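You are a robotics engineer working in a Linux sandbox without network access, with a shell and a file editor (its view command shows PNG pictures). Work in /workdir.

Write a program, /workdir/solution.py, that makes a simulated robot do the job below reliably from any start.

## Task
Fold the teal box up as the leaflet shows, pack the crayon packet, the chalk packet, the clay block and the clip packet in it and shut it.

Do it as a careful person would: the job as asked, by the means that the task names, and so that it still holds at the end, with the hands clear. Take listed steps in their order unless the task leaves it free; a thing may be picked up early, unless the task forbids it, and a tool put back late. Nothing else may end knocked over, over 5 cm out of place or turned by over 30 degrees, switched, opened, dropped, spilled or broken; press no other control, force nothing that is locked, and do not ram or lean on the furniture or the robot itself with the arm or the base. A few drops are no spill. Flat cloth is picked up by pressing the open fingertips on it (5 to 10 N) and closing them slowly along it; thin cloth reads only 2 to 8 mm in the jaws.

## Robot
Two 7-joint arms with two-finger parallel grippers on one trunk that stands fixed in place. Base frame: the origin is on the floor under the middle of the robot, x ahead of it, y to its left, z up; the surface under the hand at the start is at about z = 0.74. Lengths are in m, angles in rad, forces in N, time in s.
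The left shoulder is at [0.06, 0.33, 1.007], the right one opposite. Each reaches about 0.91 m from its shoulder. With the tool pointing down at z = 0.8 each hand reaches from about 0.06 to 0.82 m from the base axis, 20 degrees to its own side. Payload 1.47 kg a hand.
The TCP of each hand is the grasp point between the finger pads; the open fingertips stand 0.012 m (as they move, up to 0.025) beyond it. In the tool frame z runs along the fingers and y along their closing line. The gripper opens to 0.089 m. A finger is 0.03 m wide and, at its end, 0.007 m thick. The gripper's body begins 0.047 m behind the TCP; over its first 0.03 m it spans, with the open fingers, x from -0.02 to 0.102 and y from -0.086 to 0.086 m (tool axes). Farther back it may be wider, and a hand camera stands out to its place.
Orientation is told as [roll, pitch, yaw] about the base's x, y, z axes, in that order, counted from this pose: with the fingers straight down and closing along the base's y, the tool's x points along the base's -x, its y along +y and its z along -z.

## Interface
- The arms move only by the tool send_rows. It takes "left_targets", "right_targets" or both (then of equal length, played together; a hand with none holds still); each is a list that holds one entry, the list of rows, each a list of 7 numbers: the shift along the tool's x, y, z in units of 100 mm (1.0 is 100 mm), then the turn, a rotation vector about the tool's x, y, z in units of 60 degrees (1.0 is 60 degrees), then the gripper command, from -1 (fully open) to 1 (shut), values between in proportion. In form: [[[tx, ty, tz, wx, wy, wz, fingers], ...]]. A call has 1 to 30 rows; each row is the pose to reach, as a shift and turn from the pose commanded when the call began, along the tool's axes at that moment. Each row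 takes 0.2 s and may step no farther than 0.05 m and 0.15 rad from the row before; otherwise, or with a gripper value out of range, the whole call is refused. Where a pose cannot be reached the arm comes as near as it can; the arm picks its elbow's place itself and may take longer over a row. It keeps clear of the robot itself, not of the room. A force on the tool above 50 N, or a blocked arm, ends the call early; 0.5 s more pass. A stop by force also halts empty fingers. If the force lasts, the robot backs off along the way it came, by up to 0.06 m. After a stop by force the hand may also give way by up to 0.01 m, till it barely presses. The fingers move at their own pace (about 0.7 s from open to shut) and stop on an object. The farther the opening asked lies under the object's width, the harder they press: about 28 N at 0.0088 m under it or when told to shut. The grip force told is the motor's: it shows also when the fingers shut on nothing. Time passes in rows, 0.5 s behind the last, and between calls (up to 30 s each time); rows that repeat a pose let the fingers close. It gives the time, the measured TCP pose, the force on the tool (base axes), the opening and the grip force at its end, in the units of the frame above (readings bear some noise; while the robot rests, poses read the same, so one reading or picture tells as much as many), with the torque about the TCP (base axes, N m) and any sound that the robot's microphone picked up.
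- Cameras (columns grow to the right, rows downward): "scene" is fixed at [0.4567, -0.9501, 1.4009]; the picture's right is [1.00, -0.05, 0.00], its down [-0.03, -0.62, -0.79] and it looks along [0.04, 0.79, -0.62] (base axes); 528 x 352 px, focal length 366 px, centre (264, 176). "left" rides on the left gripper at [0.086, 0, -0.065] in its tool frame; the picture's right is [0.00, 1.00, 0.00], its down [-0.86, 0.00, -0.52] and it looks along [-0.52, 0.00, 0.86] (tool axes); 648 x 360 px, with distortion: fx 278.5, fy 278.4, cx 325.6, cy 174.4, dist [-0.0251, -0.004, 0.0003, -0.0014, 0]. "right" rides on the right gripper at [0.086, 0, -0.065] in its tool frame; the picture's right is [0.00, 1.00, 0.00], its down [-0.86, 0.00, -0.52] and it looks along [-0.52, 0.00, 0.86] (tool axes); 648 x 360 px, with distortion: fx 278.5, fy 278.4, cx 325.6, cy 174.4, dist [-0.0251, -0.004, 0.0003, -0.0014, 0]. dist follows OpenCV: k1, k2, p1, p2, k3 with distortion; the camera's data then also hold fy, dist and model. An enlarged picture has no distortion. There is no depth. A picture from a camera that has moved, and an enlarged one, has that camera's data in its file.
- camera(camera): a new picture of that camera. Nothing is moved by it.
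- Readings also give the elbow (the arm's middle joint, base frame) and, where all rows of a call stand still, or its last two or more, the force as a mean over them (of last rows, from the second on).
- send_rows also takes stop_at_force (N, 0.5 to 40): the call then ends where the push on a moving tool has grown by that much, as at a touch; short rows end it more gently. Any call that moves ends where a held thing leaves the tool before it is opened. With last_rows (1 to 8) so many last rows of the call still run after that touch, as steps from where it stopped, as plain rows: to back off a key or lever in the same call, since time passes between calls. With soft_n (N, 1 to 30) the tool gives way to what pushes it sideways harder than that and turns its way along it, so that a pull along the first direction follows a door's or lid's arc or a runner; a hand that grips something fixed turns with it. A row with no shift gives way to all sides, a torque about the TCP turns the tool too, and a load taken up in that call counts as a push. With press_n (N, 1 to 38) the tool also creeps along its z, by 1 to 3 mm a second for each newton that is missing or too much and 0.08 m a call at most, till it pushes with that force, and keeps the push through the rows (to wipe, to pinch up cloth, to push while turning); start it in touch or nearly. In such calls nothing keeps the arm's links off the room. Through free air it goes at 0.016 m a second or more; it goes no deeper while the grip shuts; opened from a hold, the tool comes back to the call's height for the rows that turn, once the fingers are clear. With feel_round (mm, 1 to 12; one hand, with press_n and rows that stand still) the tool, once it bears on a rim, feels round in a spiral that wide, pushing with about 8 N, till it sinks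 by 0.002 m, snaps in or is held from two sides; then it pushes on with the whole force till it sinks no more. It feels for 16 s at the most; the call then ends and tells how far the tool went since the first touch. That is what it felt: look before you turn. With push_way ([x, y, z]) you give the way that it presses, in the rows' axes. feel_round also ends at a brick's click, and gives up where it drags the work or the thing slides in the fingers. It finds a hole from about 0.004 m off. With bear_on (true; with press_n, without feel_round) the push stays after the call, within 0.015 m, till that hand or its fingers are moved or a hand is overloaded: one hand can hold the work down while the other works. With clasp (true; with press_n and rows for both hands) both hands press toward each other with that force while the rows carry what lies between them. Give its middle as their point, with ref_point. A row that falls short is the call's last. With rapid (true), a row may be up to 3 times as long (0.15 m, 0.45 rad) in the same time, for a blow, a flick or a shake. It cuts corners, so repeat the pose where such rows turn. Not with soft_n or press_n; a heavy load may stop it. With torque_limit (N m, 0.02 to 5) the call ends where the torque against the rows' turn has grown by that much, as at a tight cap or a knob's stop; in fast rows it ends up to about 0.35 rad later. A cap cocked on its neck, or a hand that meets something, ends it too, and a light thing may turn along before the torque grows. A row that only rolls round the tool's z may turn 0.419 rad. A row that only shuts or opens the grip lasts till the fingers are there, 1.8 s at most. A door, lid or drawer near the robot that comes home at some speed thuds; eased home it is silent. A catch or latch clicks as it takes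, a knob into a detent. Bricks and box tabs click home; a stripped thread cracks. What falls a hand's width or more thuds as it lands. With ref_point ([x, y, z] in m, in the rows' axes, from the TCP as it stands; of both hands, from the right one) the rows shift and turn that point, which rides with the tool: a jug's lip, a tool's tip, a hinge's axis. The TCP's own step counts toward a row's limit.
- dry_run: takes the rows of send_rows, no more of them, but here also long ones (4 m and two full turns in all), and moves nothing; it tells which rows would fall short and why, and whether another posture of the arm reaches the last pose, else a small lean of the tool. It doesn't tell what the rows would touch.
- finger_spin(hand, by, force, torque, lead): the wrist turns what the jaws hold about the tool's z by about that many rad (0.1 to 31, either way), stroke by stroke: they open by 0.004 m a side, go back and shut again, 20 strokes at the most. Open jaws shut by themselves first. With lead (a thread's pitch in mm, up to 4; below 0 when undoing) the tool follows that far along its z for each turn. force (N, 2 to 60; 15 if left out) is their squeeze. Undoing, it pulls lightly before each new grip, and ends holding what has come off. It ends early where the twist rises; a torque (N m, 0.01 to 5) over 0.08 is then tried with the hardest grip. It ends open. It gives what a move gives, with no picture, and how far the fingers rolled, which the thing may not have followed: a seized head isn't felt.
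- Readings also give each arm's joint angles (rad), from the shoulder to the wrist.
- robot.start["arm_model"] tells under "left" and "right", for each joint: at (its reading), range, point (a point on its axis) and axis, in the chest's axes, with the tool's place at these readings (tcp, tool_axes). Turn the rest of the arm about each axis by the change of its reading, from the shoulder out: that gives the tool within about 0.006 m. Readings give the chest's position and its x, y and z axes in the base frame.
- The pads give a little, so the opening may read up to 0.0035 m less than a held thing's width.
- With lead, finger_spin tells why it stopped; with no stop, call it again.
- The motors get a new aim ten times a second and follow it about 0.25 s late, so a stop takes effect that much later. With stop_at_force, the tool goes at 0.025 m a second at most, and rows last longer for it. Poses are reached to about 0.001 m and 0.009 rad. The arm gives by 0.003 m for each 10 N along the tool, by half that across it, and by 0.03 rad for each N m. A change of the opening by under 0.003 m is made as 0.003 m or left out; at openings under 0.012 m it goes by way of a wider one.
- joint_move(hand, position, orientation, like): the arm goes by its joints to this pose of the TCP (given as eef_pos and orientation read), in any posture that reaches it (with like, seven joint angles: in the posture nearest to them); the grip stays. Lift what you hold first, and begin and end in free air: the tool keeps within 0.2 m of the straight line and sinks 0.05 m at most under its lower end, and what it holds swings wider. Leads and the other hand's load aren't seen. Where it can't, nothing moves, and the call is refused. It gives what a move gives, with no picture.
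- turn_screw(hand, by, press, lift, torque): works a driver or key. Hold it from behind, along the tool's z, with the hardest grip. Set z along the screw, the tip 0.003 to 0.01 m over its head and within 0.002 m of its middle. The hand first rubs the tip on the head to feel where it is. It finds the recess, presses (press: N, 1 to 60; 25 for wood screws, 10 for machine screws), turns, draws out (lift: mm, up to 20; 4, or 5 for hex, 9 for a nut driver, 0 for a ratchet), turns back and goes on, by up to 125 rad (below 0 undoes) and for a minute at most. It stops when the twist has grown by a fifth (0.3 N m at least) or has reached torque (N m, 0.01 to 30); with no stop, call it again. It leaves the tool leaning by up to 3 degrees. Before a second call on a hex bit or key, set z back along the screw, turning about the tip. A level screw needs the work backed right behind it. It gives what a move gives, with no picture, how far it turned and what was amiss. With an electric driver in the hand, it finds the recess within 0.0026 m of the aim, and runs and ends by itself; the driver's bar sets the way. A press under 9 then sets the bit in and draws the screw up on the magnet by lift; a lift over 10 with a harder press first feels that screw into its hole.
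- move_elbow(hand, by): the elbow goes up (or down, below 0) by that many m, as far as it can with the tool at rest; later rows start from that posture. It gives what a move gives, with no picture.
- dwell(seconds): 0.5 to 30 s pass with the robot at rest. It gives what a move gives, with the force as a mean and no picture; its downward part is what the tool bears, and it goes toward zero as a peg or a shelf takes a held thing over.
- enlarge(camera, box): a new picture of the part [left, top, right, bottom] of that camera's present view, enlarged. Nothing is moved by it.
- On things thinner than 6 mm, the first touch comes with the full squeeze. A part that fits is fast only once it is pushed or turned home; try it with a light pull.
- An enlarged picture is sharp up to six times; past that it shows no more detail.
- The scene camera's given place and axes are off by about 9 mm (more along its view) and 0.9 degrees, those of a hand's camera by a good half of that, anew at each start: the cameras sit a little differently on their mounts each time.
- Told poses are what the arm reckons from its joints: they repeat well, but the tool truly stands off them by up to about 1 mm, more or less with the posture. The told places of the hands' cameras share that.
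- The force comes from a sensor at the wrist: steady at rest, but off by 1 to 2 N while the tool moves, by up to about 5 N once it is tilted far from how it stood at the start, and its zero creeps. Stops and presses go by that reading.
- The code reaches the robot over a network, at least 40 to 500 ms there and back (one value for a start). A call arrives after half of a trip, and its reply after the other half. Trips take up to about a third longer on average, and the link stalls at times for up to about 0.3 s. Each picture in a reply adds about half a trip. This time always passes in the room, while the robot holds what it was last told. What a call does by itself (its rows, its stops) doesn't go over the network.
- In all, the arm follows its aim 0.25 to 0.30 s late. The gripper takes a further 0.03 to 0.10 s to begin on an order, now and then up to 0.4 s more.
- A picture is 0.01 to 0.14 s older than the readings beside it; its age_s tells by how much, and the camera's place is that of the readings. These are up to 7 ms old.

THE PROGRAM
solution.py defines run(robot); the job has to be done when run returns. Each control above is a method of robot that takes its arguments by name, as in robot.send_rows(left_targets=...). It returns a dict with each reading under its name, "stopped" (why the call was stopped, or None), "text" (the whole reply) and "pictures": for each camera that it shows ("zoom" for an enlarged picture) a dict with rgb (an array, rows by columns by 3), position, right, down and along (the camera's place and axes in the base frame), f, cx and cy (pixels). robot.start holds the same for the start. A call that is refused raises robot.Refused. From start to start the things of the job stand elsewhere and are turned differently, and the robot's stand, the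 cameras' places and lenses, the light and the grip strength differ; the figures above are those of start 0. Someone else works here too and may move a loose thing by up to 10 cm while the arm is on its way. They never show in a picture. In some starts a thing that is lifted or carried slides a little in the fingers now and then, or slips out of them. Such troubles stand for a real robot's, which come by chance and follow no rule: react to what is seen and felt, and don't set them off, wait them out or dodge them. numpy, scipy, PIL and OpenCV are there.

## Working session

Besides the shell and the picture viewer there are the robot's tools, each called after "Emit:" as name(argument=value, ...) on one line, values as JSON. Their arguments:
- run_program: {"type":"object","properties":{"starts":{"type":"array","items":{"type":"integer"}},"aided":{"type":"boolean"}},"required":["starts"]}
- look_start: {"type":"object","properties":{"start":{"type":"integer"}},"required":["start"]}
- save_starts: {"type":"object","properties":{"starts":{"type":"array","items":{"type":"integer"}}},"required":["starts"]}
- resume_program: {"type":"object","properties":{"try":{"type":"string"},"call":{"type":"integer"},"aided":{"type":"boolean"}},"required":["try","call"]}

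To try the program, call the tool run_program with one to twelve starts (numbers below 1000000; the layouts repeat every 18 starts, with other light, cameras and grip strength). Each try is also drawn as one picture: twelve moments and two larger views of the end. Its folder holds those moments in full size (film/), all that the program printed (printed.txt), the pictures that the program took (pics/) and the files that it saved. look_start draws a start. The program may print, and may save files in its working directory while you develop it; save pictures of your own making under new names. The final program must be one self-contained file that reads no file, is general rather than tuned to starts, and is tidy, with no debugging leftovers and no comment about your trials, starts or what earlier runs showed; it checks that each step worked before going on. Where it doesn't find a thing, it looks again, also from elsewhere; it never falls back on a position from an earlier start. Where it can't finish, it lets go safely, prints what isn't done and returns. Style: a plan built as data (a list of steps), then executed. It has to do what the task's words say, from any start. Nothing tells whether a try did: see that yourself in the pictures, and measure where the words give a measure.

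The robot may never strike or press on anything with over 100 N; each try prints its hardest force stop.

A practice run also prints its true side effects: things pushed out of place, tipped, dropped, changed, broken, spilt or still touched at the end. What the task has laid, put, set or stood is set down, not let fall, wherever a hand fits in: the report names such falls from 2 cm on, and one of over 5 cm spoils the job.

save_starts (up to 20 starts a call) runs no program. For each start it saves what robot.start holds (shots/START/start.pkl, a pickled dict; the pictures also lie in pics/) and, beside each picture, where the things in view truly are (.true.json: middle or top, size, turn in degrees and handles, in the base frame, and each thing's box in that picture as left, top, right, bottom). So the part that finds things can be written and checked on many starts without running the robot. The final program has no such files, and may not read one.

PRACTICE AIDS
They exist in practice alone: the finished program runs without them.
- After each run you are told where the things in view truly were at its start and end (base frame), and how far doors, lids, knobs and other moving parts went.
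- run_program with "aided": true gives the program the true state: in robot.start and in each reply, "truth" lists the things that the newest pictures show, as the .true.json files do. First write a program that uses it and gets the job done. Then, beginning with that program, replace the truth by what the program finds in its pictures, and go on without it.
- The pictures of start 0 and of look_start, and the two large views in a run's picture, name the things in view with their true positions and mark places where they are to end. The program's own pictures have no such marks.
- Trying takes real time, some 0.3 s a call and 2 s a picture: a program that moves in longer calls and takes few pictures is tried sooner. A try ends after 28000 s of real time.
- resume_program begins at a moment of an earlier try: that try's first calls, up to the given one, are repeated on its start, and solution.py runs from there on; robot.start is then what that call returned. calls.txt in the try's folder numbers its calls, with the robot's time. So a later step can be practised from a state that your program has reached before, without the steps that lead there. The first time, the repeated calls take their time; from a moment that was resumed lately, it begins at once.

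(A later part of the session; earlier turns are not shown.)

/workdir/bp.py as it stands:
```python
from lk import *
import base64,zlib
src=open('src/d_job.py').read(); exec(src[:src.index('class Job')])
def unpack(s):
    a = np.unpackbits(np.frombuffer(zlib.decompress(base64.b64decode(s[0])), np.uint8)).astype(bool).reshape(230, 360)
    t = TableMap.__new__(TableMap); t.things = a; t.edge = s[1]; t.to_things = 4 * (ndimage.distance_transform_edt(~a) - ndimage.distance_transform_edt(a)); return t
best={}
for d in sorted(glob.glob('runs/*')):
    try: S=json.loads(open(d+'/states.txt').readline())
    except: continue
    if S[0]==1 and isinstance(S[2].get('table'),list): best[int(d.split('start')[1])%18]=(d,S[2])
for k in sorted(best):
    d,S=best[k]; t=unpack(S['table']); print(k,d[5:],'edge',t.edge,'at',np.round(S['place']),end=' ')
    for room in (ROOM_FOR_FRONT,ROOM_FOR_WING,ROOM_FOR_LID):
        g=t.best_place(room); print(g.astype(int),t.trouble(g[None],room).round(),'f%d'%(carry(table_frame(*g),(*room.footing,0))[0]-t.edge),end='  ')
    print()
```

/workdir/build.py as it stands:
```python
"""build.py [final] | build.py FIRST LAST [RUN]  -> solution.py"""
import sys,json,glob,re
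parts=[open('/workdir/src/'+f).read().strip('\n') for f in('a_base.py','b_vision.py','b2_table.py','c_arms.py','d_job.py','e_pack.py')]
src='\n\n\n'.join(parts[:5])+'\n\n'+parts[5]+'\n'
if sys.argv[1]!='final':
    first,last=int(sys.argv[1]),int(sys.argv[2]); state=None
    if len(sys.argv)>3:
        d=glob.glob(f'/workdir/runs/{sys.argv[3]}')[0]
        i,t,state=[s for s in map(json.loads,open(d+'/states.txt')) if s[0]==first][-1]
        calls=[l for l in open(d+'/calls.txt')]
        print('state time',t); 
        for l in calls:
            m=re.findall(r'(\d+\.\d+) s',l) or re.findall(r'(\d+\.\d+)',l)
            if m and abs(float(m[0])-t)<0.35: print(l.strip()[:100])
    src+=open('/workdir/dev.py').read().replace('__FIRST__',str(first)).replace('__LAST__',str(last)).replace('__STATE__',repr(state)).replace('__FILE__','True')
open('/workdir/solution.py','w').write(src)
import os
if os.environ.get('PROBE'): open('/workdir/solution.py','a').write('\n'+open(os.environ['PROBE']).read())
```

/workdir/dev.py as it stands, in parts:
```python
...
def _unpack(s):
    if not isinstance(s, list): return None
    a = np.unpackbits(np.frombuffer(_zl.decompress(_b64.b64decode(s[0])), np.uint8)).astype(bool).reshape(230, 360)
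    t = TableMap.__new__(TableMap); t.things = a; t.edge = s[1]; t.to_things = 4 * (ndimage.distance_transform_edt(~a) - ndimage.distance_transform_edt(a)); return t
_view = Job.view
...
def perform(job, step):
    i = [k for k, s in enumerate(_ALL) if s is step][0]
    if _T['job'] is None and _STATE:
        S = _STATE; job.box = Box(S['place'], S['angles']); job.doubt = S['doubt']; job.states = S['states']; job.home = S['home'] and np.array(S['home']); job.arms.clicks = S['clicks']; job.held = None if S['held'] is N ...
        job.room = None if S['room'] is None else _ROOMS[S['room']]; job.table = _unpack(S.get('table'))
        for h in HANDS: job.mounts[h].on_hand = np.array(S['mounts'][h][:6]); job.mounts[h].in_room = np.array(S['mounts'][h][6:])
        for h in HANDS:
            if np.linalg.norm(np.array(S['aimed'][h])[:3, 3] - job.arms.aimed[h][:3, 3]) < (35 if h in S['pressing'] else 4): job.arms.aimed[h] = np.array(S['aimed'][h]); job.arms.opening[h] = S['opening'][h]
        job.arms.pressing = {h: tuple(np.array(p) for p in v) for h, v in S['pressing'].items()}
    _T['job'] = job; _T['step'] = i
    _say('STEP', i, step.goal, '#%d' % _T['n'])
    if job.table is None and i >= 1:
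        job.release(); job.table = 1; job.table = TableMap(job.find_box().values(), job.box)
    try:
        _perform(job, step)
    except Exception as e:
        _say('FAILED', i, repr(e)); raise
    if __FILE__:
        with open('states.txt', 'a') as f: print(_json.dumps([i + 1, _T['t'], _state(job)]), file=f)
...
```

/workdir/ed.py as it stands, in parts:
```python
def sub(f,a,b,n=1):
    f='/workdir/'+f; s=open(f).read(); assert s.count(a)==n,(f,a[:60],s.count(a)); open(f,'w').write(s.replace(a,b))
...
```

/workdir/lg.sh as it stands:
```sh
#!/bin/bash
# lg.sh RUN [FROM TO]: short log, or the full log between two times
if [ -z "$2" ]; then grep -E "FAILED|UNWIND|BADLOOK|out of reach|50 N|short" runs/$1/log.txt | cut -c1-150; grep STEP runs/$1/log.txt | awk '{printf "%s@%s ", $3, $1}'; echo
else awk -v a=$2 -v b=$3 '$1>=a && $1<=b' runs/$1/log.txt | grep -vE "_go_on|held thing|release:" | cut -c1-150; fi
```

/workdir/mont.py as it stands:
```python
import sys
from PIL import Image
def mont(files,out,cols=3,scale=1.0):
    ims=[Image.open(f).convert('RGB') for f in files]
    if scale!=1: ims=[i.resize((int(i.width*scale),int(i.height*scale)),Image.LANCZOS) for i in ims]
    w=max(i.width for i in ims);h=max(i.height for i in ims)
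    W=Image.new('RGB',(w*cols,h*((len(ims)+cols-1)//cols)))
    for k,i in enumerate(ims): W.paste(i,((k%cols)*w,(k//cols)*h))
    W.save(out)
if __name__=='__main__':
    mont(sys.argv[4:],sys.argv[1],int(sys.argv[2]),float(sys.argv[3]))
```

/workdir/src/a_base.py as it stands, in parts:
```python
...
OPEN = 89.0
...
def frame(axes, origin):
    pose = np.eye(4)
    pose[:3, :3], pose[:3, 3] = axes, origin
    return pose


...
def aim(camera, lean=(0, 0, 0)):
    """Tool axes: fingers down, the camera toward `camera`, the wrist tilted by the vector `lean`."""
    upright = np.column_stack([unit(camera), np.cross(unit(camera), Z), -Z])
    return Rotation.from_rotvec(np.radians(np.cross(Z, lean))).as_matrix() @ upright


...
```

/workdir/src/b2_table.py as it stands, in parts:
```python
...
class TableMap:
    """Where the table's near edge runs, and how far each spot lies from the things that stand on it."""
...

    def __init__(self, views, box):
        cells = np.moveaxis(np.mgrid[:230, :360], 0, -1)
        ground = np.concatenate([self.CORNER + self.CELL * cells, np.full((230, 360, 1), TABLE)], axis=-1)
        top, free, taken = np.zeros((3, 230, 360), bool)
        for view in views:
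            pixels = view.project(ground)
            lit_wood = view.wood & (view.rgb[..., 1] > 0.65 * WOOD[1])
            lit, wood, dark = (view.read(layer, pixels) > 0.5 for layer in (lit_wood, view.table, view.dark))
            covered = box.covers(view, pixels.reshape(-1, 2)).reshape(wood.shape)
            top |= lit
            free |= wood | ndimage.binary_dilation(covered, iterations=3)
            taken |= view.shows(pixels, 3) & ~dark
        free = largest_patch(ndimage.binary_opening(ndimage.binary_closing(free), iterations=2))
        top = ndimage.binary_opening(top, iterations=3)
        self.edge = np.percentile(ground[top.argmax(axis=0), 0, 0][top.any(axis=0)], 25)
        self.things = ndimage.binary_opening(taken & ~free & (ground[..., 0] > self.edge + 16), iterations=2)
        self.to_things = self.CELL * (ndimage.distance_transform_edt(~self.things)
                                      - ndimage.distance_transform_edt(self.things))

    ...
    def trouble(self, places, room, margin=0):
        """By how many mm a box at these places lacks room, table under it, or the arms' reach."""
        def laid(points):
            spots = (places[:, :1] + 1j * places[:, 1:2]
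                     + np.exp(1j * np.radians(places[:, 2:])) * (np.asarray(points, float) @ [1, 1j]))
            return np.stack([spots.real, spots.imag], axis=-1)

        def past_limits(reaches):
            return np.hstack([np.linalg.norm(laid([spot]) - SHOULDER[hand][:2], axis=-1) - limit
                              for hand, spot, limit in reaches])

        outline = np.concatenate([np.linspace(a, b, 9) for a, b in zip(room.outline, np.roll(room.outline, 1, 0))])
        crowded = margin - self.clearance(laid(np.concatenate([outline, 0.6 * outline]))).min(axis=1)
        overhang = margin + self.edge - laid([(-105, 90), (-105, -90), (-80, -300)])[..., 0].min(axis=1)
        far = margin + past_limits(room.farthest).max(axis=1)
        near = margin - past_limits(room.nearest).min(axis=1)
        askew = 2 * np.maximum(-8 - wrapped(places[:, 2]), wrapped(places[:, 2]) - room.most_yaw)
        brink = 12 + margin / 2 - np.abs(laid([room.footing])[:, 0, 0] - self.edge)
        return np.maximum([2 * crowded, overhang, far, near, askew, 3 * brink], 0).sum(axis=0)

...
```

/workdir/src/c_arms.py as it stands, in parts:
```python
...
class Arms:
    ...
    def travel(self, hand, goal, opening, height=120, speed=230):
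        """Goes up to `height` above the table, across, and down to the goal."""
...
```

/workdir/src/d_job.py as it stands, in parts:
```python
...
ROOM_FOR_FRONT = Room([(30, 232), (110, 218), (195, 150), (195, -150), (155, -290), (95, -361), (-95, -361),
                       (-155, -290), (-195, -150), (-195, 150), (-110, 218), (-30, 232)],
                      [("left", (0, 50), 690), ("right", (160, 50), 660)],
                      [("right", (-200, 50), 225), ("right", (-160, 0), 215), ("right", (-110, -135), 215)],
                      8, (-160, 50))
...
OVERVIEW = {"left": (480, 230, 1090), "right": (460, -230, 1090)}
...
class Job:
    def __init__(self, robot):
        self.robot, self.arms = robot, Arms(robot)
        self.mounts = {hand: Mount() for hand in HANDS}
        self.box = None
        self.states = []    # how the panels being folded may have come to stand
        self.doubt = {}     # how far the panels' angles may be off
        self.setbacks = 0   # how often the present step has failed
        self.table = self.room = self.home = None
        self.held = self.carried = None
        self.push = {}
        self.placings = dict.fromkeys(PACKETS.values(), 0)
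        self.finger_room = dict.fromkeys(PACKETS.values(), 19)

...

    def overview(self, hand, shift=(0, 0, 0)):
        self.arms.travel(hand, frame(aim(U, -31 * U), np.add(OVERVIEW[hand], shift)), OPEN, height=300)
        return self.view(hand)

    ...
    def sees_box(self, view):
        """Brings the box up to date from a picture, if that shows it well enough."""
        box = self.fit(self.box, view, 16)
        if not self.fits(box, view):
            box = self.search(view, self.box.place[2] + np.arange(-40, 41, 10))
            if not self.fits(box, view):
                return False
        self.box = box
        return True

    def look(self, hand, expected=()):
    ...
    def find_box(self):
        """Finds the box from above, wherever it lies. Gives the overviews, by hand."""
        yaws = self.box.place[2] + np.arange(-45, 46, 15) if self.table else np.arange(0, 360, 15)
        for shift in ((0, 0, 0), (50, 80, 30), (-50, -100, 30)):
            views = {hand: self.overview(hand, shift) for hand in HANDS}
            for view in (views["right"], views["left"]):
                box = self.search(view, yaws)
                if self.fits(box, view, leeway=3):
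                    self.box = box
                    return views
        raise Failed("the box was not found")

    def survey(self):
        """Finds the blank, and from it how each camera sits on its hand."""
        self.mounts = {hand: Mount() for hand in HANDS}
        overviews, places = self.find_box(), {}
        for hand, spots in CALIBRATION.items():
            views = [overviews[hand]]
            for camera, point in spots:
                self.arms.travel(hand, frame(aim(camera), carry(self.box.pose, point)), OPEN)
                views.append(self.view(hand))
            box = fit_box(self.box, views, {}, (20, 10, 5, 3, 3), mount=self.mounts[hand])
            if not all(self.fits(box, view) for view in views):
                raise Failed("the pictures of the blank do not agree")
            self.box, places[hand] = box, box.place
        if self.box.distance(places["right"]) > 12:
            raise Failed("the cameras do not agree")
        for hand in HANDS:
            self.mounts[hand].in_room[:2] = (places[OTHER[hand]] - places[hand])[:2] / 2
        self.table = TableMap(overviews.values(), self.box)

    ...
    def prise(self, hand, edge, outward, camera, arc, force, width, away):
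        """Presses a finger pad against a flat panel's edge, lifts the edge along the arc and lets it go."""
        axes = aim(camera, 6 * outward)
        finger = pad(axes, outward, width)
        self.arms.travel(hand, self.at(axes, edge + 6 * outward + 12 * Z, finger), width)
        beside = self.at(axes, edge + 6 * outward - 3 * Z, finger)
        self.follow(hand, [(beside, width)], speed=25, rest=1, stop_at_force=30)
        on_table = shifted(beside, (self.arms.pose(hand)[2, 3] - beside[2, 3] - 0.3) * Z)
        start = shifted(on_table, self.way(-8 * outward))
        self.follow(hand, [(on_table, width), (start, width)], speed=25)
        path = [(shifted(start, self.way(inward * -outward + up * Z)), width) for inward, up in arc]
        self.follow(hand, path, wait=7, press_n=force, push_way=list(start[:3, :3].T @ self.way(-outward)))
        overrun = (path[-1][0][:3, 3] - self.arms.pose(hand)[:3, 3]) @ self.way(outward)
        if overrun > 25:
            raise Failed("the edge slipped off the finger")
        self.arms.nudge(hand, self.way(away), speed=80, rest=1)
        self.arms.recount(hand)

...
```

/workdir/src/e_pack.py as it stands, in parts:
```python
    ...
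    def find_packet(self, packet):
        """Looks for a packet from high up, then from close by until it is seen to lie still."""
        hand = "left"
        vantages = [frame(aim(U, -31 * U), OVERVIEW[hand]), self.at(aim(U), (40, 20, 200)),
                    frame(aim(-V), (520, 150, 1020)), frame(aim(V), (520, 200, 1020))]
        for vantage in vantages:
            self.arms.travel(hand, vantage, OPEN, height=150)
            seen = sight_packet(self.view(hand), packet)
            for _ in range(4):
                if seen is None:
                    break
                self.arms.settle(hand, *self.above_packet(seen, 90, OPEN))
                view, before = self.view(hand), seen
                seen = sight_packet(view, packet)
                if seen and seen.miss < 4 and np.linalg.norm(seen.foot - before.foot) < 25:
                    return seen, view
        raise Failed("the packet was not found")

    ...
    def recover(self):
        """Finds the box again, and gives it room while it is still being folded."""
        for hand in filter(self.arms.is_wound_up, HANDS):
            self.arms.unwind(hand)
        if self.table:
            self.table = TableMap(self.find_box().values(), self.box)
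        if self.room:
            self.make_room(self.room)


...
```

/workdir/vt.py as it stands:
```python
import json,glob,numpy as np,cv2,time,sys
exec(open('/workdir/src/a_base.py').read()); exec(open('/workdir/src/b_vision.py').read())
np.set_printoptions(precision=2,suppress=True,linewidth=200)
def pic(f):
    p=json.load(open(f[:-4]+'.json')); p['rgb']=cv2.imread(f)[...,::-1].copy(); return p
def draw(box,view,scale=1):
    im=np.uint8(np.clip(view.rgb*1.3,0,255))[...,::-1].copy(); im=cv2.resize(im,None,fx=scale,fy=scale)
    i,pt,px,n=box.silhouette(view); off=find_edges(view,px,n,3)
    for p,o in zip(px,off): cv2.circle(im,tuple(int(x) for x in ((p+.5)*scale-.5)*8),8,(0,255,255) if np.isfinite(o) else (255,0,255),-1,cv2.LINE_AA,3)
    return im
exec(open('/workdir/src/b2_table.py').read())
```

```bash
cd /workdir && ./lg.sh 077_start98 0 170 | grep -v let_go; echo; grep -E "prise" runs/073_start80/log.txt | head -4 | cut -c1-130; python3 bp.py | grep "^8"; cat pst.py | head -30; grep -h "prise" runs/0[4-7]*_start{8,26,44,62}/log.txt 2>/dev/null | awk '$3=="r" && $4<-100 && $5>30' | cut -c1-110 | head -40
```

```text
   0 STEP 0 find the blank #0
  14  LOOK #2 393.4 -180.3 8.7 | 1.4 -7.3 0.7 | e0.85 m0 
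  26  LOOK #5 393.1 -172.6 8.1 | 1.1 0.4 0.1 | e0.24 m0 
  38    _play:648 l -20.5 120.3 178.2 w88.7 F 0 -0 -0   
  42  LOOK #8 391.5 -171.7 7.9 | -0.5 1.3 -0.1 | e0.31 m0 
  42 STEP 1 slide the blank clear #19
  47  LOOK #9 392.5 -172.3 8.0 | 0.5 0.7 -0.0 | e0.35 m0 
  57    drag:996 l -0.9 170.5 7.7 w59.8 F 0 0 0   
  57    drag:996 r -0.3 -319.3 7.9 w59.8 F 0 0 0   
  58    drag:998 l -0.6 168.3 1.5 w60.9 F -1 -1 5 off4  
  58    drag:998 r -0.2 -319.8 3.0 w61.5 F -4 3 13 off5  
  62    slide:982 l -26.6 176.2 1.9 w60.5 F 3 -1 5 off5  
  62    slide:982 r -64.0 -312.3 2.6 w61.5 F 4 0 9 off6  
  64    _play:648 l -0.3 170.4 70.1 w59.8 F 0 0 -0   
  64    _play:648 r -0.4 -320.2 70.1 w59.8 F -0 0 -0   
  64    drag:1000 l -0.3 170.4 70.1 w59.8 F 0 0 -0   
  64    drag:1000 r -0.4 -320.2 70.1 w59.8 F -0 0 -0   
  70  LOOK #10 361.0 -170.8 5.8 | -0.0 0.2 -0.2 | e0.38 m0 
  70 STEP 2 fold the right side up #32
  76  LOOK #11 361.0 -171.3 5.9 | -0.0 -0.3 -0.1 | e0.36 m0 
  80    hold:935 l 54.3 36.5 14.7 w29.6 F 0 0 -0   
  81    hold:942 l 55.1 37.1 8.8 w29.9 F -0 1 10 off8  
  83    hold:945 l 54.3 36.9 8.2 w31.6 F -2 3 32 off22  
  83  LOOK #12 361.1 -171.3 5.8 | 0.1 -0.3 -0.2 | e0.37 m0 
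  90    prise:1025 r -138.6 50.9 0.6 w43.9 F 1 0 2   
  92    prise:1028 r -136.9 50.5 0.3 w47.3 F -17 6 6 off6  
  96    prise:1030 r -81.3 49.9 35.3 w43.9 F -0 0 -0   
  96 FAILED 2 Failed('the edge slipped off the finger')
 103    _play:648 l 54.6 37.2 79.2 w29.6 F 0 0 -0   
 114  LOOK #14 360.8 -170.4 6.0 | 0.8 0.6 0.0 | e0.33 m0 
 122  LOOK #15 360.6 -170.4 5.9 | 0.6 0.6 -0.1 | e0.38 m0 rs-1/0
 122 STEP 2 fold the right side up #56
 128  UNWIND left -79 -32 124 118 70 41 -85
 132    unwind:709 l 257.8 355.5 318.3 w29.9 F 0 0 -0   
 135  UNWOUND left 16 11 -5 85 1 84 11 580 220 1081
 138  LOOK #16 360.6 -170.4 5.9 | 0.6 0.6 -0.1 | e0.39 m0 
 143    hold:935 l 56.2 36.7 12.6 w29.9 F 0 0 -0   
 144    hold:942 l 56.8 37.2 8.7 w30.9 F -0 0 12 off8  
 146    hold:945 l 56.4 36.9 8.4 w32.0 F -2 2 26 off19  
 146  LOOK #17 360.6 -170.9 5.9 | 0.6 0.1 -0.1 | e0.37 m0 
 153    prise:1025 r -138.7 50.4 0.6 w44.5 F -1 -1 3   
 154    prise:1028 r -136.4 50.2 0.5 w46.9 F -15 4 7 off6  
 159    prise:1030 r -79.8 50.5 36.2 w43.9 F -0 -0 0   
 159 FAILED 2 Failed('the edge slipped off the finger')
 166    _play:648 l 54.9 37.5 79.4 w30.3 F 0 0 -0   

  85    prise:1020 r -139.1 50.3 0.4 w44.0 F -0 -1 2   
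  86    prise:1023 r -131.9 51.2 2.7 w45.6 F -5 0 10   
  91    prise:1025 r -117.1 48.0 34.0 w46.1 F -9 -1 1   rs36
  92    prise:1029 r -140.2 50.0 25.2 w44.0 F 0 -0 -0 off5  rs13
8 077_start98 edge 208.0 at [ 391. -172.    8.] [ 355 -170    4] [20.] f-16  [ 395 -110   -8] [0.] f303  [ 380 -170   12] [0.] f71  
import glob,re,sys
n=0;bad=0
for d in sorted(glob.glob('runs/0[4-9]*')+glob.glob('runs/1*')):
    if d<'runs/'+sys.argv[1]: continue
    try: L=open(d+'/log.txt').read().split('\n')
    except: continue
    i=0
    while i<len(L):
        if 'prise:' in L[i]:
            j=i
            while j<len(L) and ('prise:' in L[j] or '>>' in L[j] or '_play' in L[j] or '_after' in L[j]): j+=1
            blk=[l for l in L[i:j] if 'prise:' in l]
            ok=any(re.search(r' (rs|ls|lw|rw|f|wt)([1-9]\d|[89])\b',l) for l in blk)
            n+=1
            if not ok or len(sys.argv)>2:
                bad+=not ok; print(d, 'OK' if ok else 'BAD'); print('\n'.join(x[:100] for x in blk))
            i=j
        else: i+=1
print(n,bad)
 175    prise:874 r -138.7 51.2 2.6 w44.8 F -2 -3 10 off3  
 176    prise:877 r -131.9 51.2 3.2 w44.8 F -5 2 5   
 181    prise:879 r -116.0 49.2 36.0 w46.0 F -9 -1 2   rs38
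 182    prise:883 r -139.8 50.5 27.4 w43.6 F 0 -0 0 off4  rs14
 145    prise:902 r -138.6 49.9 2.7 w44.4 F -2 -4 9 off3  
 146    prise:905 r -131.5 50.3 3.4 w44.8 F -4 2 -0   
 151    prise:907 r -112.4 50.2 38.3 w44.0 F 0 -0 -0   rs12
 152    prise:911 r -140.3 49.6 28.3 w44.0 F 0 -0 0   
 286    prise:902 r -139.0 50.0 2.9 w44.8 F -1 -3 11 off4  rs10
 288    prise:905 r -131.4 49.9 3.0 w44.4 F -3 -0 4   
 292    prise:907 r -108.2 48.5 36.3 w44.8 F -5 -0 -0   rs52
 294    prise:911 r -134.3 49.9 28.0 w43.6 F 0 0 0   rs23
  99    prise:934 r -139.7 50.4 2.2 w45.5 F -3 -3 12   
 100    prise:937 r -131.9 50.4 2.7 w45.2 F -3 -0 6   
 107    prise:939 r -115.5 49.0 36.2 w46.0 F -7 -1 1   
 108    prise:943 r -139.6 50.1 27.1 w44.5 F -0 0 0 off5  rs13
 101    prise:1011 r -139.7 49.8 2.5 w44.8 F -5 -4 13 off3  
 103    prise:1014 r -138.5 50.1 2.0 w47.7 F -19 2 11 off7  
 153    prise:1011 r -140.9 50.6 2.1 w44.5 F -3 -3 11 off4  
 155    prise:1014 r -138.7 50.8 1.9 w47.7 F -18 4 10 off8  
 212    prise:1011 r -139.8 49.8 2.3 w45.1 F -4 -5 13 off3  
 214    prise:1014 r -138.7 50.1 1.9 w47.7 F -20 1 13 off8  
 263    prise:1011 r -140.6 50.6 2.5 w44.8 F -3 -4 11 off4  
 264    prise:1014 r -131.8 50.0 2.9 w44.0 F -0 -0 2   
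 342    prise:1011 r -139.5 50.1 2.1 w45.1 F -3 -4 13   
 343    prise:1014 r -131.0 50.6 2.9 w44.8 F -3 -0 5   
 348    prise:1016 r -100.4 50.0 37.4 w44.5 F -0 0 0   rs3
 349    prise:1020 r -128.5 50.1 27.5 w44.5 F 0 -0 0   
 434    prise:1011 r -141.1 50.1 1.7 w45.1 F -5 -6 16 off3  
 435    prise:1014 r -133.3 51.2 2.5 w44.8 F -6 -1 10 off3  
 440    prise:1016 r -115.4 48.0 33.6 w44.8 F -8 -1 1   rs40
 441    prise:1020 r -139.2 50.1 25.7 w43.5 F 0 0 0 off5  rs15
 100    prise:1013 r -140.3 50.2 2.3 w44.8 F -5 -4 14 off3  
 102    prise:1016 r -140.4 50.2 2.5 w44.8 F -5 1 3   
 104    prise:1017 r -130.5 51.3 3.5 w44.5 F -2 2 4   
 108    prise:1019 r -114.2 48.0 35.9 w45.6 F -10 -1 2   rs37
 109    prise:1023 r -137.6 49.3 26.9 w43.5 F 0 0 0 off5  rs13
 100    prise:1013 r -140.4 49.6 2.3 w44.8 F -5 -5 14 off3  
 102    prise:1016 r -138.8 50.1 2.0 w47.7 F -21 3 11 off8  
 103    prise:1020 r -138.8 50.1 2.0 w47.7 F -20 3 11 off8  
```

```bash
cd /workdir && cat lk.py | head -30; ls runs/077_start98/pics | head -6; python3 mont.py v/m.png 2 1.0 $(ls runs/077_start98/pics/*.png | sort | sed -n 1,40p | grep -v "000_" | head -2)
```

```text
"""lk.py RUN N [N..]: draws looks with the mismatch"""
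from vt import *
import re
def load(run,n):
    L=[json.loads(l) for l in open(f'runs/{run}/looks.txt')]; l=[x for x in L if x['n']==n][0]
    f=sorted((f for f in glob.glob(f'runs/{run}/pics/*.png') if '/000_' not in f),key=lambda f:int(f.split('/')[-1].split('_')[0]))[n-1]
    assert np.linalg.norm(1000*np.array(json.load(open(f[:-4]+'.json'))['position'])-l['at'])<2,f
    m=Mount(); m.on_hand=np.array(l['mount'][:6]); m.in_room=np.array(l['mount'][6:])
    return l,View(pic(f),m)
if __name__=='__main__':
    ims=[]
    for a in sys.argv[1:]:
        run,n=a.split(':'); l,v=load(run,int(n))
        ang={**l['angles'],**{k:x for k,x in l['now'].items() if k in l['doubt']}}
        b=fit_box(Box(l['truth'] or l['place'],ang),[v],l['doubt'],(8,4,3)); im=draw(b,v)
        px,sh=v.grid(4); cov=b.covers(v,px)
        for p in px[cov&v.wood[px[:,1],px[:,0]]]: im[p[1],p[0]]=(0,0,255)
        for p in px[~cov&v.teal[px[:,1],px[:,0]]]: im[p[1],p[0]]=(255,255,255)
        print(a,b.place,b.error,b.count,mismatch(b,v)); ims.append(im)
    if len(ims)%2: ims.append(ims[0]*0)
    cv2.imwrite('v/m.png',np.vstack([np.hstack(ims[i:i+2]) for i in range(0,len(ims),2)]))
000_left.json
000_left.png
000_right.json
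000_right.png
000_scene.json
000_scene.png
```

View /workdir/v/m.png

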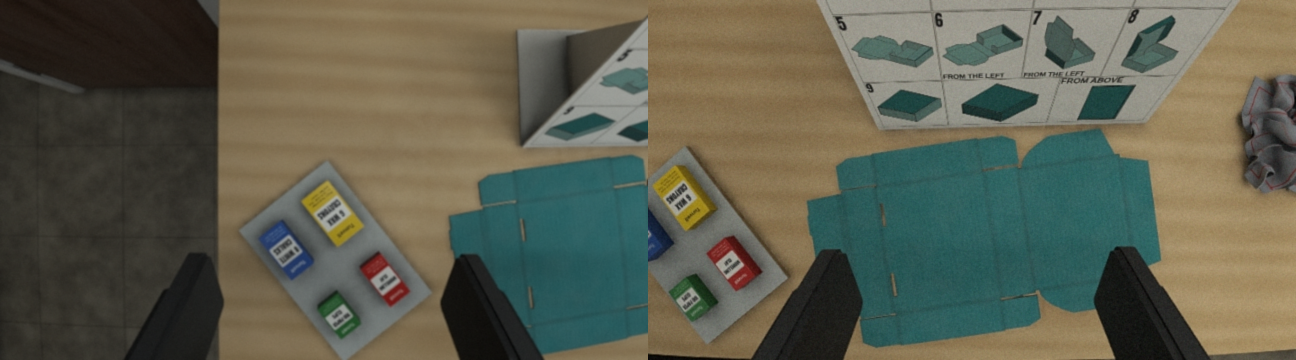

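```bash
cd /workdir && cat > e1.py <<'E'
from ed import sub
sub('src/d_job.py','''    def overview(self, hand, shift=(0, 0, 0)):
        self.arms.travel(hand, frame(aim(U, -31 * U), np.add(OVERVIEW[hand], shift)), OPEN, height=300)
''','''    def overview(self, hand, shift=(0, 0, 0), tilt=31):
        self.arms.travel(hand, frame(aim(U, -tilt * U), np.add(OVERVIEW[hand], shift)), OPEN, height=300)
''')
sub('src/d_job.py','''"""Finds the box from above, wherever it lies. Gives the overviews, by hand."""''','''"""Finds the box from above, wherever it lies. Gives each hand's overview, and one of the table's edge."""''')
sub('src/d_job.py','''                    self.box = box
                    return views
''','''                    self.box = box
                    return {**views, "edge": self.overview("right", tilt=20)}
''')
sub('src/d_job.py','''TableMap(overviews.values(), self.box)''','''TableMap(overviews.values(), self.box, self.edge_margin)''')
sub('src/e_pack.py','''TableMap(self.find_box().values(), self.box)''','''TableMap(self.find_box().values(), self.box, self.edge_margin)''')
sub('src/d_job.py','''        self.table = self.room = self.home = None
''','''        self.table = self.room = self.home = None
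        self.edge_margin = 12
''')
sub('src/d_job.py','''        if overrun > 25:
''','''        if overrun > 25:
            self.edge_margin += 3    # the finger may have borne on the table's edge instead
''')
sub('src/b2_table.py','''    def __init__(self, views, box):
''','''    def __init__(self, views, box, edge_margin):
        self.edge_margin = edge_margin
''')
sub('src/b2_table.py','''brink = 12 + margin / 2''','''brink = self.edge_margin + margin / 2''')
sub('src/e_pack.py','''"""Looks for a packet from high up, then from close by until it is seen to lie still."""''','''"""Looks for a packet from high up, then from right above it, following it if it lies elsewhere."""''')
sub('dev.py','t.edge = s[1];','t.edge = s[1]; t.edge_margin = 12;')
sub('dev.py','TableMap(job.find_box().values(), job.box)','TableMap(job.find_box().values(), job.box, 12)')
sub('bp.py','t.edge = s[1];','t.edge = s[1]; t.edge_margin = 12;')
E
PYTHONPATH=. python3 e1.py; python3 build.py 0 4
for d in runs/0{66,69,73}_*; do echo -n "${d#runs/}:$(grep -o click $d/log.txt | wc -l)/$(grep -c click $d/log.txt) "; done; echo; grep -n "heard" runs/073_start60/log.txt | cut -c1-120
```

```text
066_start36:2/1 066_start37:2/1 066_start39:2/1 066_start41:2/1 066_start44:2/1 066_start45:2/1 066_start46:2/1 066_start48:2/1 069_start47:2/1 069_start49:2/1 069_start50:2/1 069_start51:2/1 069_start52:2/1 069_start53:2/1 069_start54:2/1 069_start62:2/1 073_start55:2/1 073_start56:2/1 073_start58:2/1 073_start60:2/1 073_start61:2/1 073_start63:2/1 073_start65:2/1 073_start80:2/1 
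138: 402     >> heard: click, click
```

Emit:
run_program(starts=[98,116], aided=true)

```text
start 98: the program ran to its end; ended at 186 s after 86 calls; force stops 0; side effects: art box is still touched; picture: runs/078_start98/film.png
truly, at the start (base frame, m): teal box middle [0.392, -0.173, 0.741], turned -172.0 degrees; crayon packet middle [0.466, 0.224, 0.757], turned 129.0 degrees; teal box inside top [0.392, -0.174, 0.743], turned -172.0 degrees; chalk packet middle [0.41, 0.295, 0.759], turned 129.0 degrees; clay block middle [0.364, 0.143, 0.758], turned 129.0 degrees; clip packet middle [0.308, 0.213, 0.758], turned 129.0 degrees; teal box left side middle [0.519, -0.155, 0.741], turned to 0.0 degrees (shut 90.0, open 0.0); teal box front wall middle [0.376, -0.06, 0.741], turned to -0.0 degrees (shut 90.0, open 0.0); teal box left front ear middle [0.503, -0.043, 0.741], turned to -0.0 degrees (shut 90.0, open 0.0); teal box back wall middle [0.408, -0.285, 0.741], turned to -0.0 degrees (shut 90.0, open 0.0); order board middle [0.387, 0.219, 0.744], turned 129.0 degrees; teal box wall top middle [0.372, -0.031, 0.741], turned to -0.0 degrees (shut 90.0, open 0.0); teal box left back ear middle [0.534, -0.266, 0.741], turned to 0.0 degrees (shut 90.0, open 0.0); box leaflet middle [0.671, -0.289, 0.873], turned -89.0 degrees; teal box inner wall middle [0.368, -0.002, 0.741], turned to -0.0 degrees (shut 90.0, open 0.0); teal box right side middle [0.265, -0.19, 0.741], turned to 0.0 degrees (shut 90.0, open 0.0)
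truly, at the end (base frame, m): teal box middle [0.382, -0.166, 0.741], turned -177.0 degrees; crayon packet middle [0.466, 0.224, 0.757], turned 129.0 degrees; teal box inside top [0.382, -0.168, 0.743], turned -177.0 degrees; chalk packet middle [0.41, 0.295, 0.759], turned 129.0 degrees; clay block middle [0.364, 0.143, 0.758], turned 129.0 degrees; clip packet middle [0.308, 0.213, 0.758], turned 129.0 degrees; teal box right side middle [0.281, -0.171, 0.768], turned to 89.9 degrees (shut 90.0, open 0.0); teal box front wall middle [0.376, -0.053, 0.742], turned to 0.0 degrees (shut 90.0, open 0.0); teal box right front ear middle [0.262, -0.062, 0.768], turned to -25.5 degrees (shut 90.0, open 0.0); teal box wall top middle [0.375, -0.023, 0.742], turned to 0.2 degrees (shut 90.0, open 0.0); teal box inner wall middle [0.373, 0.006, 0.742], turned to 0.0 degrees (shut 90.0, open 0.0); teal box left side middle [0.485, -0.161, 0.768], turned to 87.1 degrees (shut 90.0, open 0.0); teal box left front ear middle [0.486, -0.049, 0.768], turned to -13.7 degrees (shut 90.0, open 0.0); teal box back wall middle [0.388, -0.279, 0.741], turned to 0.1 degrees (shut 90.0, open 0.0); teal box right back ear middle [0.274, -0.282, 0.768], turned to -25.5 degrees (shut 90.0, open 0.0); teal box lid middle [0.394, -0.387, 0.742], turned to -0.1 degrees (shut 90.0, open 0.0)
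truly, parts that move: teal box left side turns from 90 (shut) to 0 (open) degrees: 0 at the start, 0 to 147.4 on the way, 87.1 at the end; teal box front wall turns from 90 (shut) to 0 (open) degrees: -0 at the start, -0 to 0.1 on the way, 0 at the end; teal box left front ear turns from 90 (shut) to 0 (open) degrees: -0 at the start, -29.8 to -0 on the way, -13.7 at the end; teal box back wall turns from 90 (shut) to 0 (open) degrees: -0 at the start, -0 to 0.1 on the way, 0.1 at the end; teal box wall top turns from 90 (shut) to 0 (open) degrees: -0 at the start, -0 to 0.3 on the way, 0.2 at the end; teal box left back ear turns from 90 (shut) to 0 (open) degrees: 0 at the start, -29.7 to 0.1 on the way, -13.7 at the end; teal box inner wall turns from 90 (shut) to 0 (open) degrees: -0 at the start, -0 to -0 on the way, 0 at the end; teal box right side turns from 90 (shut) to 0 (open) degrees: 0 at the start, 0 to 152.1 on the way, 89.9 at the end
The box is folded, packed and shut.

start 116: the program ran to its end; ended at 253 s after 124 calls; force stops 1, the hardest at 50 N; side effects: art box is still touched; picture: runs/078_start116/film.png
truly, at the start (base frame, m): teal box middle [0.392, -0.173, 0.741], turned -172.0 degrees; crayon packet middle [0.466, 0.224, 0.757], turned 129.0 degrees; teal box inside top [0.392, -0.175, 0.743], turned -172.0 degrees; chalk packet middle [0.41, 0.294, 0.759], turned 129.0 degrees; clay block middle [0.365, 0.143, 0.758], turned 129.0 degrees; clip packet middle [0.308, 0.213, 0.758], turned 129.0 degrees; teal box left front ear middle [0.503, -0.044, 0.741], turned to -0.0 degrees (shut 90.0, open 0.0); teal box left side middle [0.519, -0.155, 0.741], turned to 0.0 degrees (shut 90.0, open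 0.0); teal box front wall middle [0.376, -0.061, 0.741], turned to -0.0 degrees (shut 90.0, open 0.0); teal box wall top middle [0.372, -0.031, 0.741], turned to -0.0 degrees (shut 90.0, open 0.0); teal box inner wall middle [0.368, -0.002, 0.741], turned to -0.0 degrees (shut 90.0, open 0.0); order board middle [0.387, 0.219, 0.744], turned 129.0 degrees; teal box left back ear middle [0.534, -0.267, 0.741], turned to 0.0 degrees (shut 90.0, open 0.0); teal box back wall middle [0.408, -0.285, 0.741], turned to -0.0 degrees (shut 90.0, open 0.0); teal box right front ear middle [0.25, -0.079, 0.741], turned to -0.0 degrees (shut 90.0, open 0.0); teal box right side middle [0.265, -0.191, 0.741], turned to 0.0 degrees (shut 90.0, open 0.0)
truly, at the end (base frame, m): teal box middle [0.384, -0.169, 0.741], turned -177.0 degrees; crayon packet middle [0.466, 0.224, 0.757], turned 129.0 degrees; teal box inside top [0.384, -0.17, 0.743], turned -177.0 degrees; chalk packet middle [0.41, 0.294, 0.759], turned 129.0 degrees; clay block middle [0.365, 0.143, 0.758], turned 129.0 degrees; clip packet middle [0.308, 0.213, 0.758], turned 129.0 degrees; teal box right side middle [0.281, -0.174, 0.768], turned to 86.4 degrees (shut 90.0, open 0.0); teal box front wall middle [0.378, -0.056, 0.742], turned to 0.0 degrees (shut 90.0, open 0.0); teal box right front ear middle [0.269, -0.063, 0.768], turned to -12.6 degrees (shut 90.0, open 0.0); teal box wall top middle [0.377, -0.026, 0.742], turned to 0.2 degrees (shut 90.0, open 0.0); teal box inner wall middle [0.375, 0.004, 0.742], turned to -0.0 degrees (shut 90.0, open 0.0); teal box left side middle [0.487, -0.163, 0.768], turned to 86.7 degrees (shut 90.0, open 0.0); teal box left front ear middle [0.488, -0.051,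 0.768], turned to -12.6 degrees (shut 90.0, open 0.0); teal box back wall middle [0.39, -0.282, 0.741], turned to 0.0 degrees (shut 90.0, open 0.0); teal box right back ear middle [0.281, -0.286, 0.768], turned to -12.5 degrees (shut 90.0, open 0.0); teal box lid middle [0.396, -0.39, 0.742], turned to -0.0 degrees (shut 90.0, open 0.0)
truly, parts that move: teal box left front ear turns from 90 (shut) to 0 (open) degrees: -0 at the start, -27.9 to 0.2 on the way, -12.6 at the end; teal box left side turns from 90 (shut) to 0 (open) degrees: 0 at the start, 0 to 146.7 on the way, 86.7 at the end; teal box front wall turns from 90 (shut) to 0 (open) degrees: -0 at the start, -0.1 to 0.1 on the way, 0 at the end; teal box wall top turns from 90 (shut) to 0 (open) degrees: -0 at the start, -0 to 0.2 on the way, 0.2 at the end; teal box inner wall turns from 90 (shut) to 0 (open) degrees: -0 at the start, -0 to -0 on the way, -0 at the end; teal box left back ear turns from 90 (shut) to 0 (open) degrees: 0 at the start, -27.9 to 0.2 on the way, -12.6 at the end; teal box back wall turns from 90 (shut) to 0 (open) degrees: -0 at the start, -0 to 0.1 on the way, 0 at the end; teal box right front ear turns from 90 (shut) to 0 (open) degrees: -0 at the start, -27.9 to -0 on the way, -12.6 at the end
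Could not fold the right side up: the edge slipped off the finger
The box is folded, packed and shut.
```

```bash
cd /workdir && python3 bp.py | grep "^8"; for s in 98 116; do grep -E "LOOK|STEP|prise|FAILED|>>" runs/078_start$s/log.txt | grep -v "held thing" | cut -c1-125; echo; done; cat > t16.py <<'E'
from bp import *
d,S=best[8]; t=unpack(S['table']); room=ROOM_FOR_FRONT
for p in [(350,-170,4),(350,-170,8),(355,-170,8),(375,-170,4),(378,-168,4),(382,-166,4),(380,-170,0),(385,-170,4),(380,-165,8)]:
    P=np.array([p],float); print(p,t.trouble(P,room).round(1),t.trouble(P,room,10).round(1),t.trouble(P,room._replace(nearest=[("right",(0,0),0)])).round(1))
E
python3 t16.py | tail -9
```

```text
8 078_start98 edge 200.0 at [ 391. -172.    8.] [ 375 -160    0] [7.] f15  [ 395 -110   -8] [0.] f311  [ 380 -170   12] [0.] f79  
   0 STEP 0 find the blank #0
  14  LOOK #2 393.4 -180.3 8.7 | 1.4 -7.3 0.7 | e0.85 m0 
  28  LOOK #6 393.1 -172.7 8.0 | 1.1 0.3 0.0 | e0.24 m0 
  43  LOOK #9 391.2 -171.8 7.9 | -0.8 1.2 -0.1 | e0.31 m0 
  43 STEP 1 slide the blank clear #21
  48  LOOK #10 392.5 -172.4 8.0 | 0.5 0.6 -0.0 | e0.35 m0 
  69  LOOK #11 384.0 -163.3 3.6 | -0.0 0.7 -0.4 | e0.37 m0 
  87  LOOK #12 377.9 -161.1 1.0 | -0.1 -0.1 0.0 | e0.37 m0 
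  87 STEP 2 fold the right side up #44
  92  LOOK #13 377.7 -160.9 1.0 | -0.3 0.1 0.0 | e0.38 m0 
 100  LOOK #14 377.8 -161.0 1.0 | -0.2 0.0 0.0 | e0.38 m0 
 106    prise:1027 r -140.5 50.6 1.8 w45.2 F -5 -5 15   
 108    prise:1030 r -132.0 51.3 3.0 w45.2 F -5 -2 10   
 112    prise:1032 r -117.7 48.1 34.2 w45.6 F -10 -1 2   rs37
 113    prise:1037 r -140.9 49.8 26.6 w43.9 F 0 -0 -0 off5  rs13
 135  LOOK #15 385.1 -164.7 3.8 | 0.1 0.3 -0.2 | e0.36 m0 rs90/90 rfe-16/-26 rbe-26/-26
 135 STEP 3 fold the left side up #64
 142  LOOK #16 383.4 -163.0 4.1 | 0.4 1.0 0.1 | e0.36 m0 rfe-16/-26
 150  LOOK #17 383.4 -163.0 4.1 | 0.4 1.0 0.1 | e0.37 m0 rfe-16/-26
 156    prise:1027 r 140.3 49.8 2.5 w44.5 F -0 -1 4 off4  
 158    prise:1030 r 132.0 49.9 3.3 w44.5 F 3 -0 0   
 162    prise:1032 r 114.6 50.1 41.2 w45.6 F 8 -0 2   ls46
 163    prise:1037 r 137.3 50.3 27.4 w43.9 F -0 0 -0 off6  ls20
 185  LOOK #18 382.2 -165.3 3.0 | 0.2 0.7 0.0 | e0.37 m0 rfe-16/-26 lbe-14/-14

   0 STEP 0 find the blank #0
  14  LOOK #2 395.3 -178.7 8.0 | 3.3 -5.7 0.0 | e0.57 m0 
  28  LOOK #6 392.2 -172.8 8.1 | 0.2 0.2 0.1 | e0.24 m0 
  42  LOOK #9 392.3 -171.5 8.0 | 0.3 1.5 -0.0 | e0.33 m0 
  42 STEP 1 slide the blank clear #21
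  47  LOOK #10 392.2 -172.5 8.0 | 0.2 0.5 0.0 | e0.36 m0 
  67  LOOK #11 384.0 -163.7 3.5 | 0.0 1.3 0.5 | e0.37 m0 
  84  LOOK #12 378.8 -160.7 1.2 | -0.2 1.3 0.2 | e0.37 m0 
  84 STEP 2 fold the right side up #45
  89  LOOK #13 378.7 -161.0 1.2 | -0.3 1.0 0.2 | e0.37 m0 
  96  LOOK #14 378.8 -161.1 1.2 | -0.2 0.9 0.2 | e0.38 m0 
 103    prise:1027 r -139.0 49.8 2.5 w44.8 F -3 -4 12 off3  
 104    prise:1030 r -132.0 50.6 2.9 w44.8 F -5 -0 7   
 107     >> stopped in row 10 (left hand): the force on the tool passed its limit at 50 N (the readings are from after the st
 111    prise:1032 r -72.8 49.5 37.6 w43.7 F -0 0 -0   
 111 FAILED 2 Failed('the edge slipped off the finger')
 129  LOOK #16 382.1 -160.9 1.6 | 0.1 1.1 0.6 | e0.35 m0 
 138  LOOK #18 381.6 -161.0 1.6 | -0.4 1.0 0.6 | e0.37 m0 
 154  LOOK #19 376.7 -159.9 0.5 | -0.3 1.1 0.5 | e0.37 m0 
 154 STEP 2 fold the right side up #82
 160  LOOK #20 377.0 -159.7 0.5 | -0.0 1.3 0.5 | e0.38 m0 
 167  LOOK #21 377.2 -159.9 0.4 | 0.2 1.1 0.4 | e0.38 m0 
 174    prise:1027 r -140.2 50.5 2.3 w44.8 F -4 -4 12 off3  
 175    prise:1030 r -132.0 50.8 2.9 w44.5 F -2 -2 5   
 179    prise:1032 r -110.9 50.2 37.8 w44.0 F -0 0 0   rs9
 181    prise:1037 r -138.8 50.1 28.1 w44.0 F -0 -0 0   
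 204  LOOK #22 389.0 -165.6 4.5 | 0.0 0.4 0.5 | e0.39 m0 rbe-13/-12
 204 STEP 3 fold the left side up #102
 211  LOOK #23 387.3 -164.5 4.8 | 0.3 0.5 -0.2 | e0.37 m0 
 218  LOOK #24 387.3 -164.5 4.8 | 0.3 1.5 -0.2 | e0.40 m0 
 224    prise:1027 r 140.2 50.7 2.5 w44.0 F -0 -0 4 off4  
 226    prise:1030 r 132.1 50.2 3.1 w44.8 F 4 -0 -0   
 230    prise:1032 r 112.9 49.8 42.1 w45.6 F 8 -1 2   ls47
 231    prise:1037 r 135.5 49.7 27.8 w44.0 F -1 -1 -1 off6  ls19
 252  LOOK #25 384.3 -167.7 3.2 | 0.3 1.3 0.2 | e0.40 m0 lbe-13/-13

(350, -170, 4) [24.5] [46.2] [0.]
(350, -170, 8) [24.5] [39.3] [0.]
(355, -170, 8) [27.1] [58.] [4.8]
(375, -170, 4) [16.3] [61.1] [16.3]
(378, -168, 4) [22.] [54.7] [22.]
(382, -166, 4) [30.] [52.3] [30.]
(380, -170, 0) [17.5] [47.5] [14.]
(385, -170, 4) [36.] [60.2] [36.]
(380, -165, 8) [49.7] [86.9] [44.]
```

```bash
cd /workdir && python3 build.py 0 10; for d in runs/0{66,69,73}_*; do echo "${d#runs/} $(grep -B1 -A2 'heard' $d/log.txt | grep -E 'roll_front|_play' | awk '{printf "z%s F%s | ", $6, $11}')"; done | head -24
```

```text
066_start36 z57.6 F7 | z57.0 F16 | 
066_start37 z57.2 F7 | z56.8 F15 | 
066_start39 z56.8 F7 | z56.1 F15 | 
066_start41 z57.7 F9 | z56.8 F17 | 
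066_start44 z56.7 F10 | z55.9 F19 | 
066_start45 z57.1 F9 | z56.2 F17 | 
066_start46 z56.6 F8 | z56.0 F18 | 
066_start48 z57.1 F9 | z56.7 F17 | 
069_start47 z56.9 F5 | z56.2 F11 | 
069_start49 z57.2 F6 | z56.5 F13 | 
069_start50 z57.2 F8 | z56.4 F16 | 
069_start51 z56.7 F10 | z56.1 F19 | 
069_start52 z57.1 F7 | z56.3 F15 | 
069_start53 z56.9 F10 | z56.4 F18 | 
069_start54 z56.8 F9 | z56.3 F17 | 
069_start62 z56.8 F8 | z56.0 F18 | 
073_start55 z57.5 F7 | z56.6 F15 | 
073_start56 z57.0 F7 | z56.2 F15 | 
073_start58 z56.8 F8 | z56.1 F17 | 
073_start60 z56.8 F6 | z56.0 F15 | 
073_start61 z56.9 F7 | z56.2 F14 | 
073_start63 z56.8 F9 | z56.0 F18 | 
073_start65 z57.2 F9 | z56.8 F15 | 
073_start80 z56.3 F8 | z55.4 F17 | 
```

Emit:
run_program(starts=[96], aided=true)

```text
start 96: the program ran to its end; ended at 426 s after 185 calls; force stops 0; side effects: art box is still touched; picture: runs/079_start96/film.png
truly, at the start (base frame, m): teal box middle [0.522, -0.118, 0.741], turned 171.0 degrees; crayon packet middle [0.498, 0.211, 0.757], turned 12.0 degrees; teal box inside top [0.522, -0.119, 0.743], turned 171.0 degrees; chalk packet middle [0.586, 0.23, 0.759], turned 12.0 degrees; clay block middle [0.471, 0.339, 0.758], turned 12.0 degrees; clip packet middle [0.559, 0.357, 0.758], turned 12.0 degrees; teal box right side middle [0.396, -0.097, 0.741], turned to 0.0 degrees (shut 90.0, open 0.0); teal box right front ear middle [0.414, 0.014, 0.741], turned to -0.0 degrees (shut 90.0, open 0.0); teal box front wall middle [0.541, -0.006, 0.741], turned to -0.0 degrees (shut 90.0, open 0.0); order board middle [0.528, 0.284, 0.744], turned 12.0 degrees; teal box wall top middle [0.545, 0.024, 0.741], turned to -0.0 degrees (shut 90.0, open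 0.0); teal box inner wall middle [0.55, 0.053, 0.741], turned to -0.0 degrees (shut 90.0, open 0.0); teal box right back ear middle [0.378, -0.208, 0.741], turned to 0.0 degrees (shut 90.0, open 0.0); teal box back wall middle [0.504, -0.229, 0.741], turned to -0.0 degrees (shut 90.0, open 0.0); teal box left side middle [0.649, -0.138, 0.741], turned to 0.0 degrees (shut 90.0, open 0.0); teal box left front ear middle [0.667, -0.027, 0.741], turned to -0.0 degrees (shut 90.0, open 0.0)
truly, at the end (base frame, m): teal box middle [0.477, -0.114, 0.741], turned 179.0 degrees; crayon packet middle [0.498, 0.211, 0.757], turned 12.0 degrees; teal box inside top [0.477, -0.115, 0.743], turned 179.0 degrees; chalk packet middle [0.586, 0.23, 0.759], turned 12.0 degrees; clay block middle [0.471, 0.339, 0.758], turned 12.0 degrees; teal box back wall middle [0.474, -0.227, 0.741], turned to 0.2 degrees (shut 90.0, open 0.0); teal box right back ear middle [0.403, -0.197, 0.768], turned to 87.6 degrees (shut 90.0, open 0.0); teal box left back ear middle [0.548, -0.2, 0.768], turned to 87.4 degrees (shut 90.0, open 0.0); teal box right side middle [0.375, -0.112, 0.768], turned to 90.1 degrees (shut 90.0, open 0.0); teal box left side middle [0.579, -0.116, 0.768], turned to 89.1 degrees (shut 90.0, open 0.0); teal box inner wall middle [0.478, -0.034, 0.769], turned to 92.6 degrees (shut 90.0, open 0.0); teal box wall top middle [0.478, -0.03, 0.795], turned to 86.6 degrees (shut 90.0, open 0.0); teal box front wall middle [0.479, -0.027, 0.768], turned to 89.5 degrees (shut 90.0, open 0.0); teal box right front ear middle [0.406, -0.029, 0.768], turned to 89.6 degrees (shut 90.0, open 0.0); teal box left front ear middle [0.551, -0.032, 0.768], turned to 89.6 degrees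 (shut 90.0, open 0.0); teal box lid middle [0.472, -0.335, 0.742], turned to -0.2 degrees (shut 90.0, open 0.0)
truly, parts that move: teal box right side turns from 90 (shut) to 0 (open) degrees: 0 at the start, 0 to 152.8 on the way, 90.1 at the end; teal box right front ear turns from 90 (shut) to 0 (open) degrees: -0 at the start, -51.7 to 150.3 on the way, 89.6 at the end; teal box front wall turns from 90 (shut) to 0 (open) degrees: -0 at the start, -0.7 to 90.5 on the way, 89.5 at the end; teal box wall top turns from 90 (shut) to 0 (open) degrees: -0 at the start, -0.3 to 97.8 on the way, 86.6 at the end; teal box inner wall turns from 90 (shut) to 0 (open) degrees: -0 at the start, -4.4 to 109 on the way, 92.6 at the end; teal box right back ear turns from 90 (shut) to 0 (open) degrees: 0 at the start, -51.6 to 150.5 on the way, 87.6 at the end; teal box back wall turns from 90 (shut) to 0 (open) degrees: -0 at the start, -0.5 to 0.8 on the way, 0.2 at the end; teal box left side turns from 90 (shut) to 0 (open) degrees: 0 at the start, 0 to 144.8 on the way, 89.1 at the end
The box is folded, packed and shut.
```

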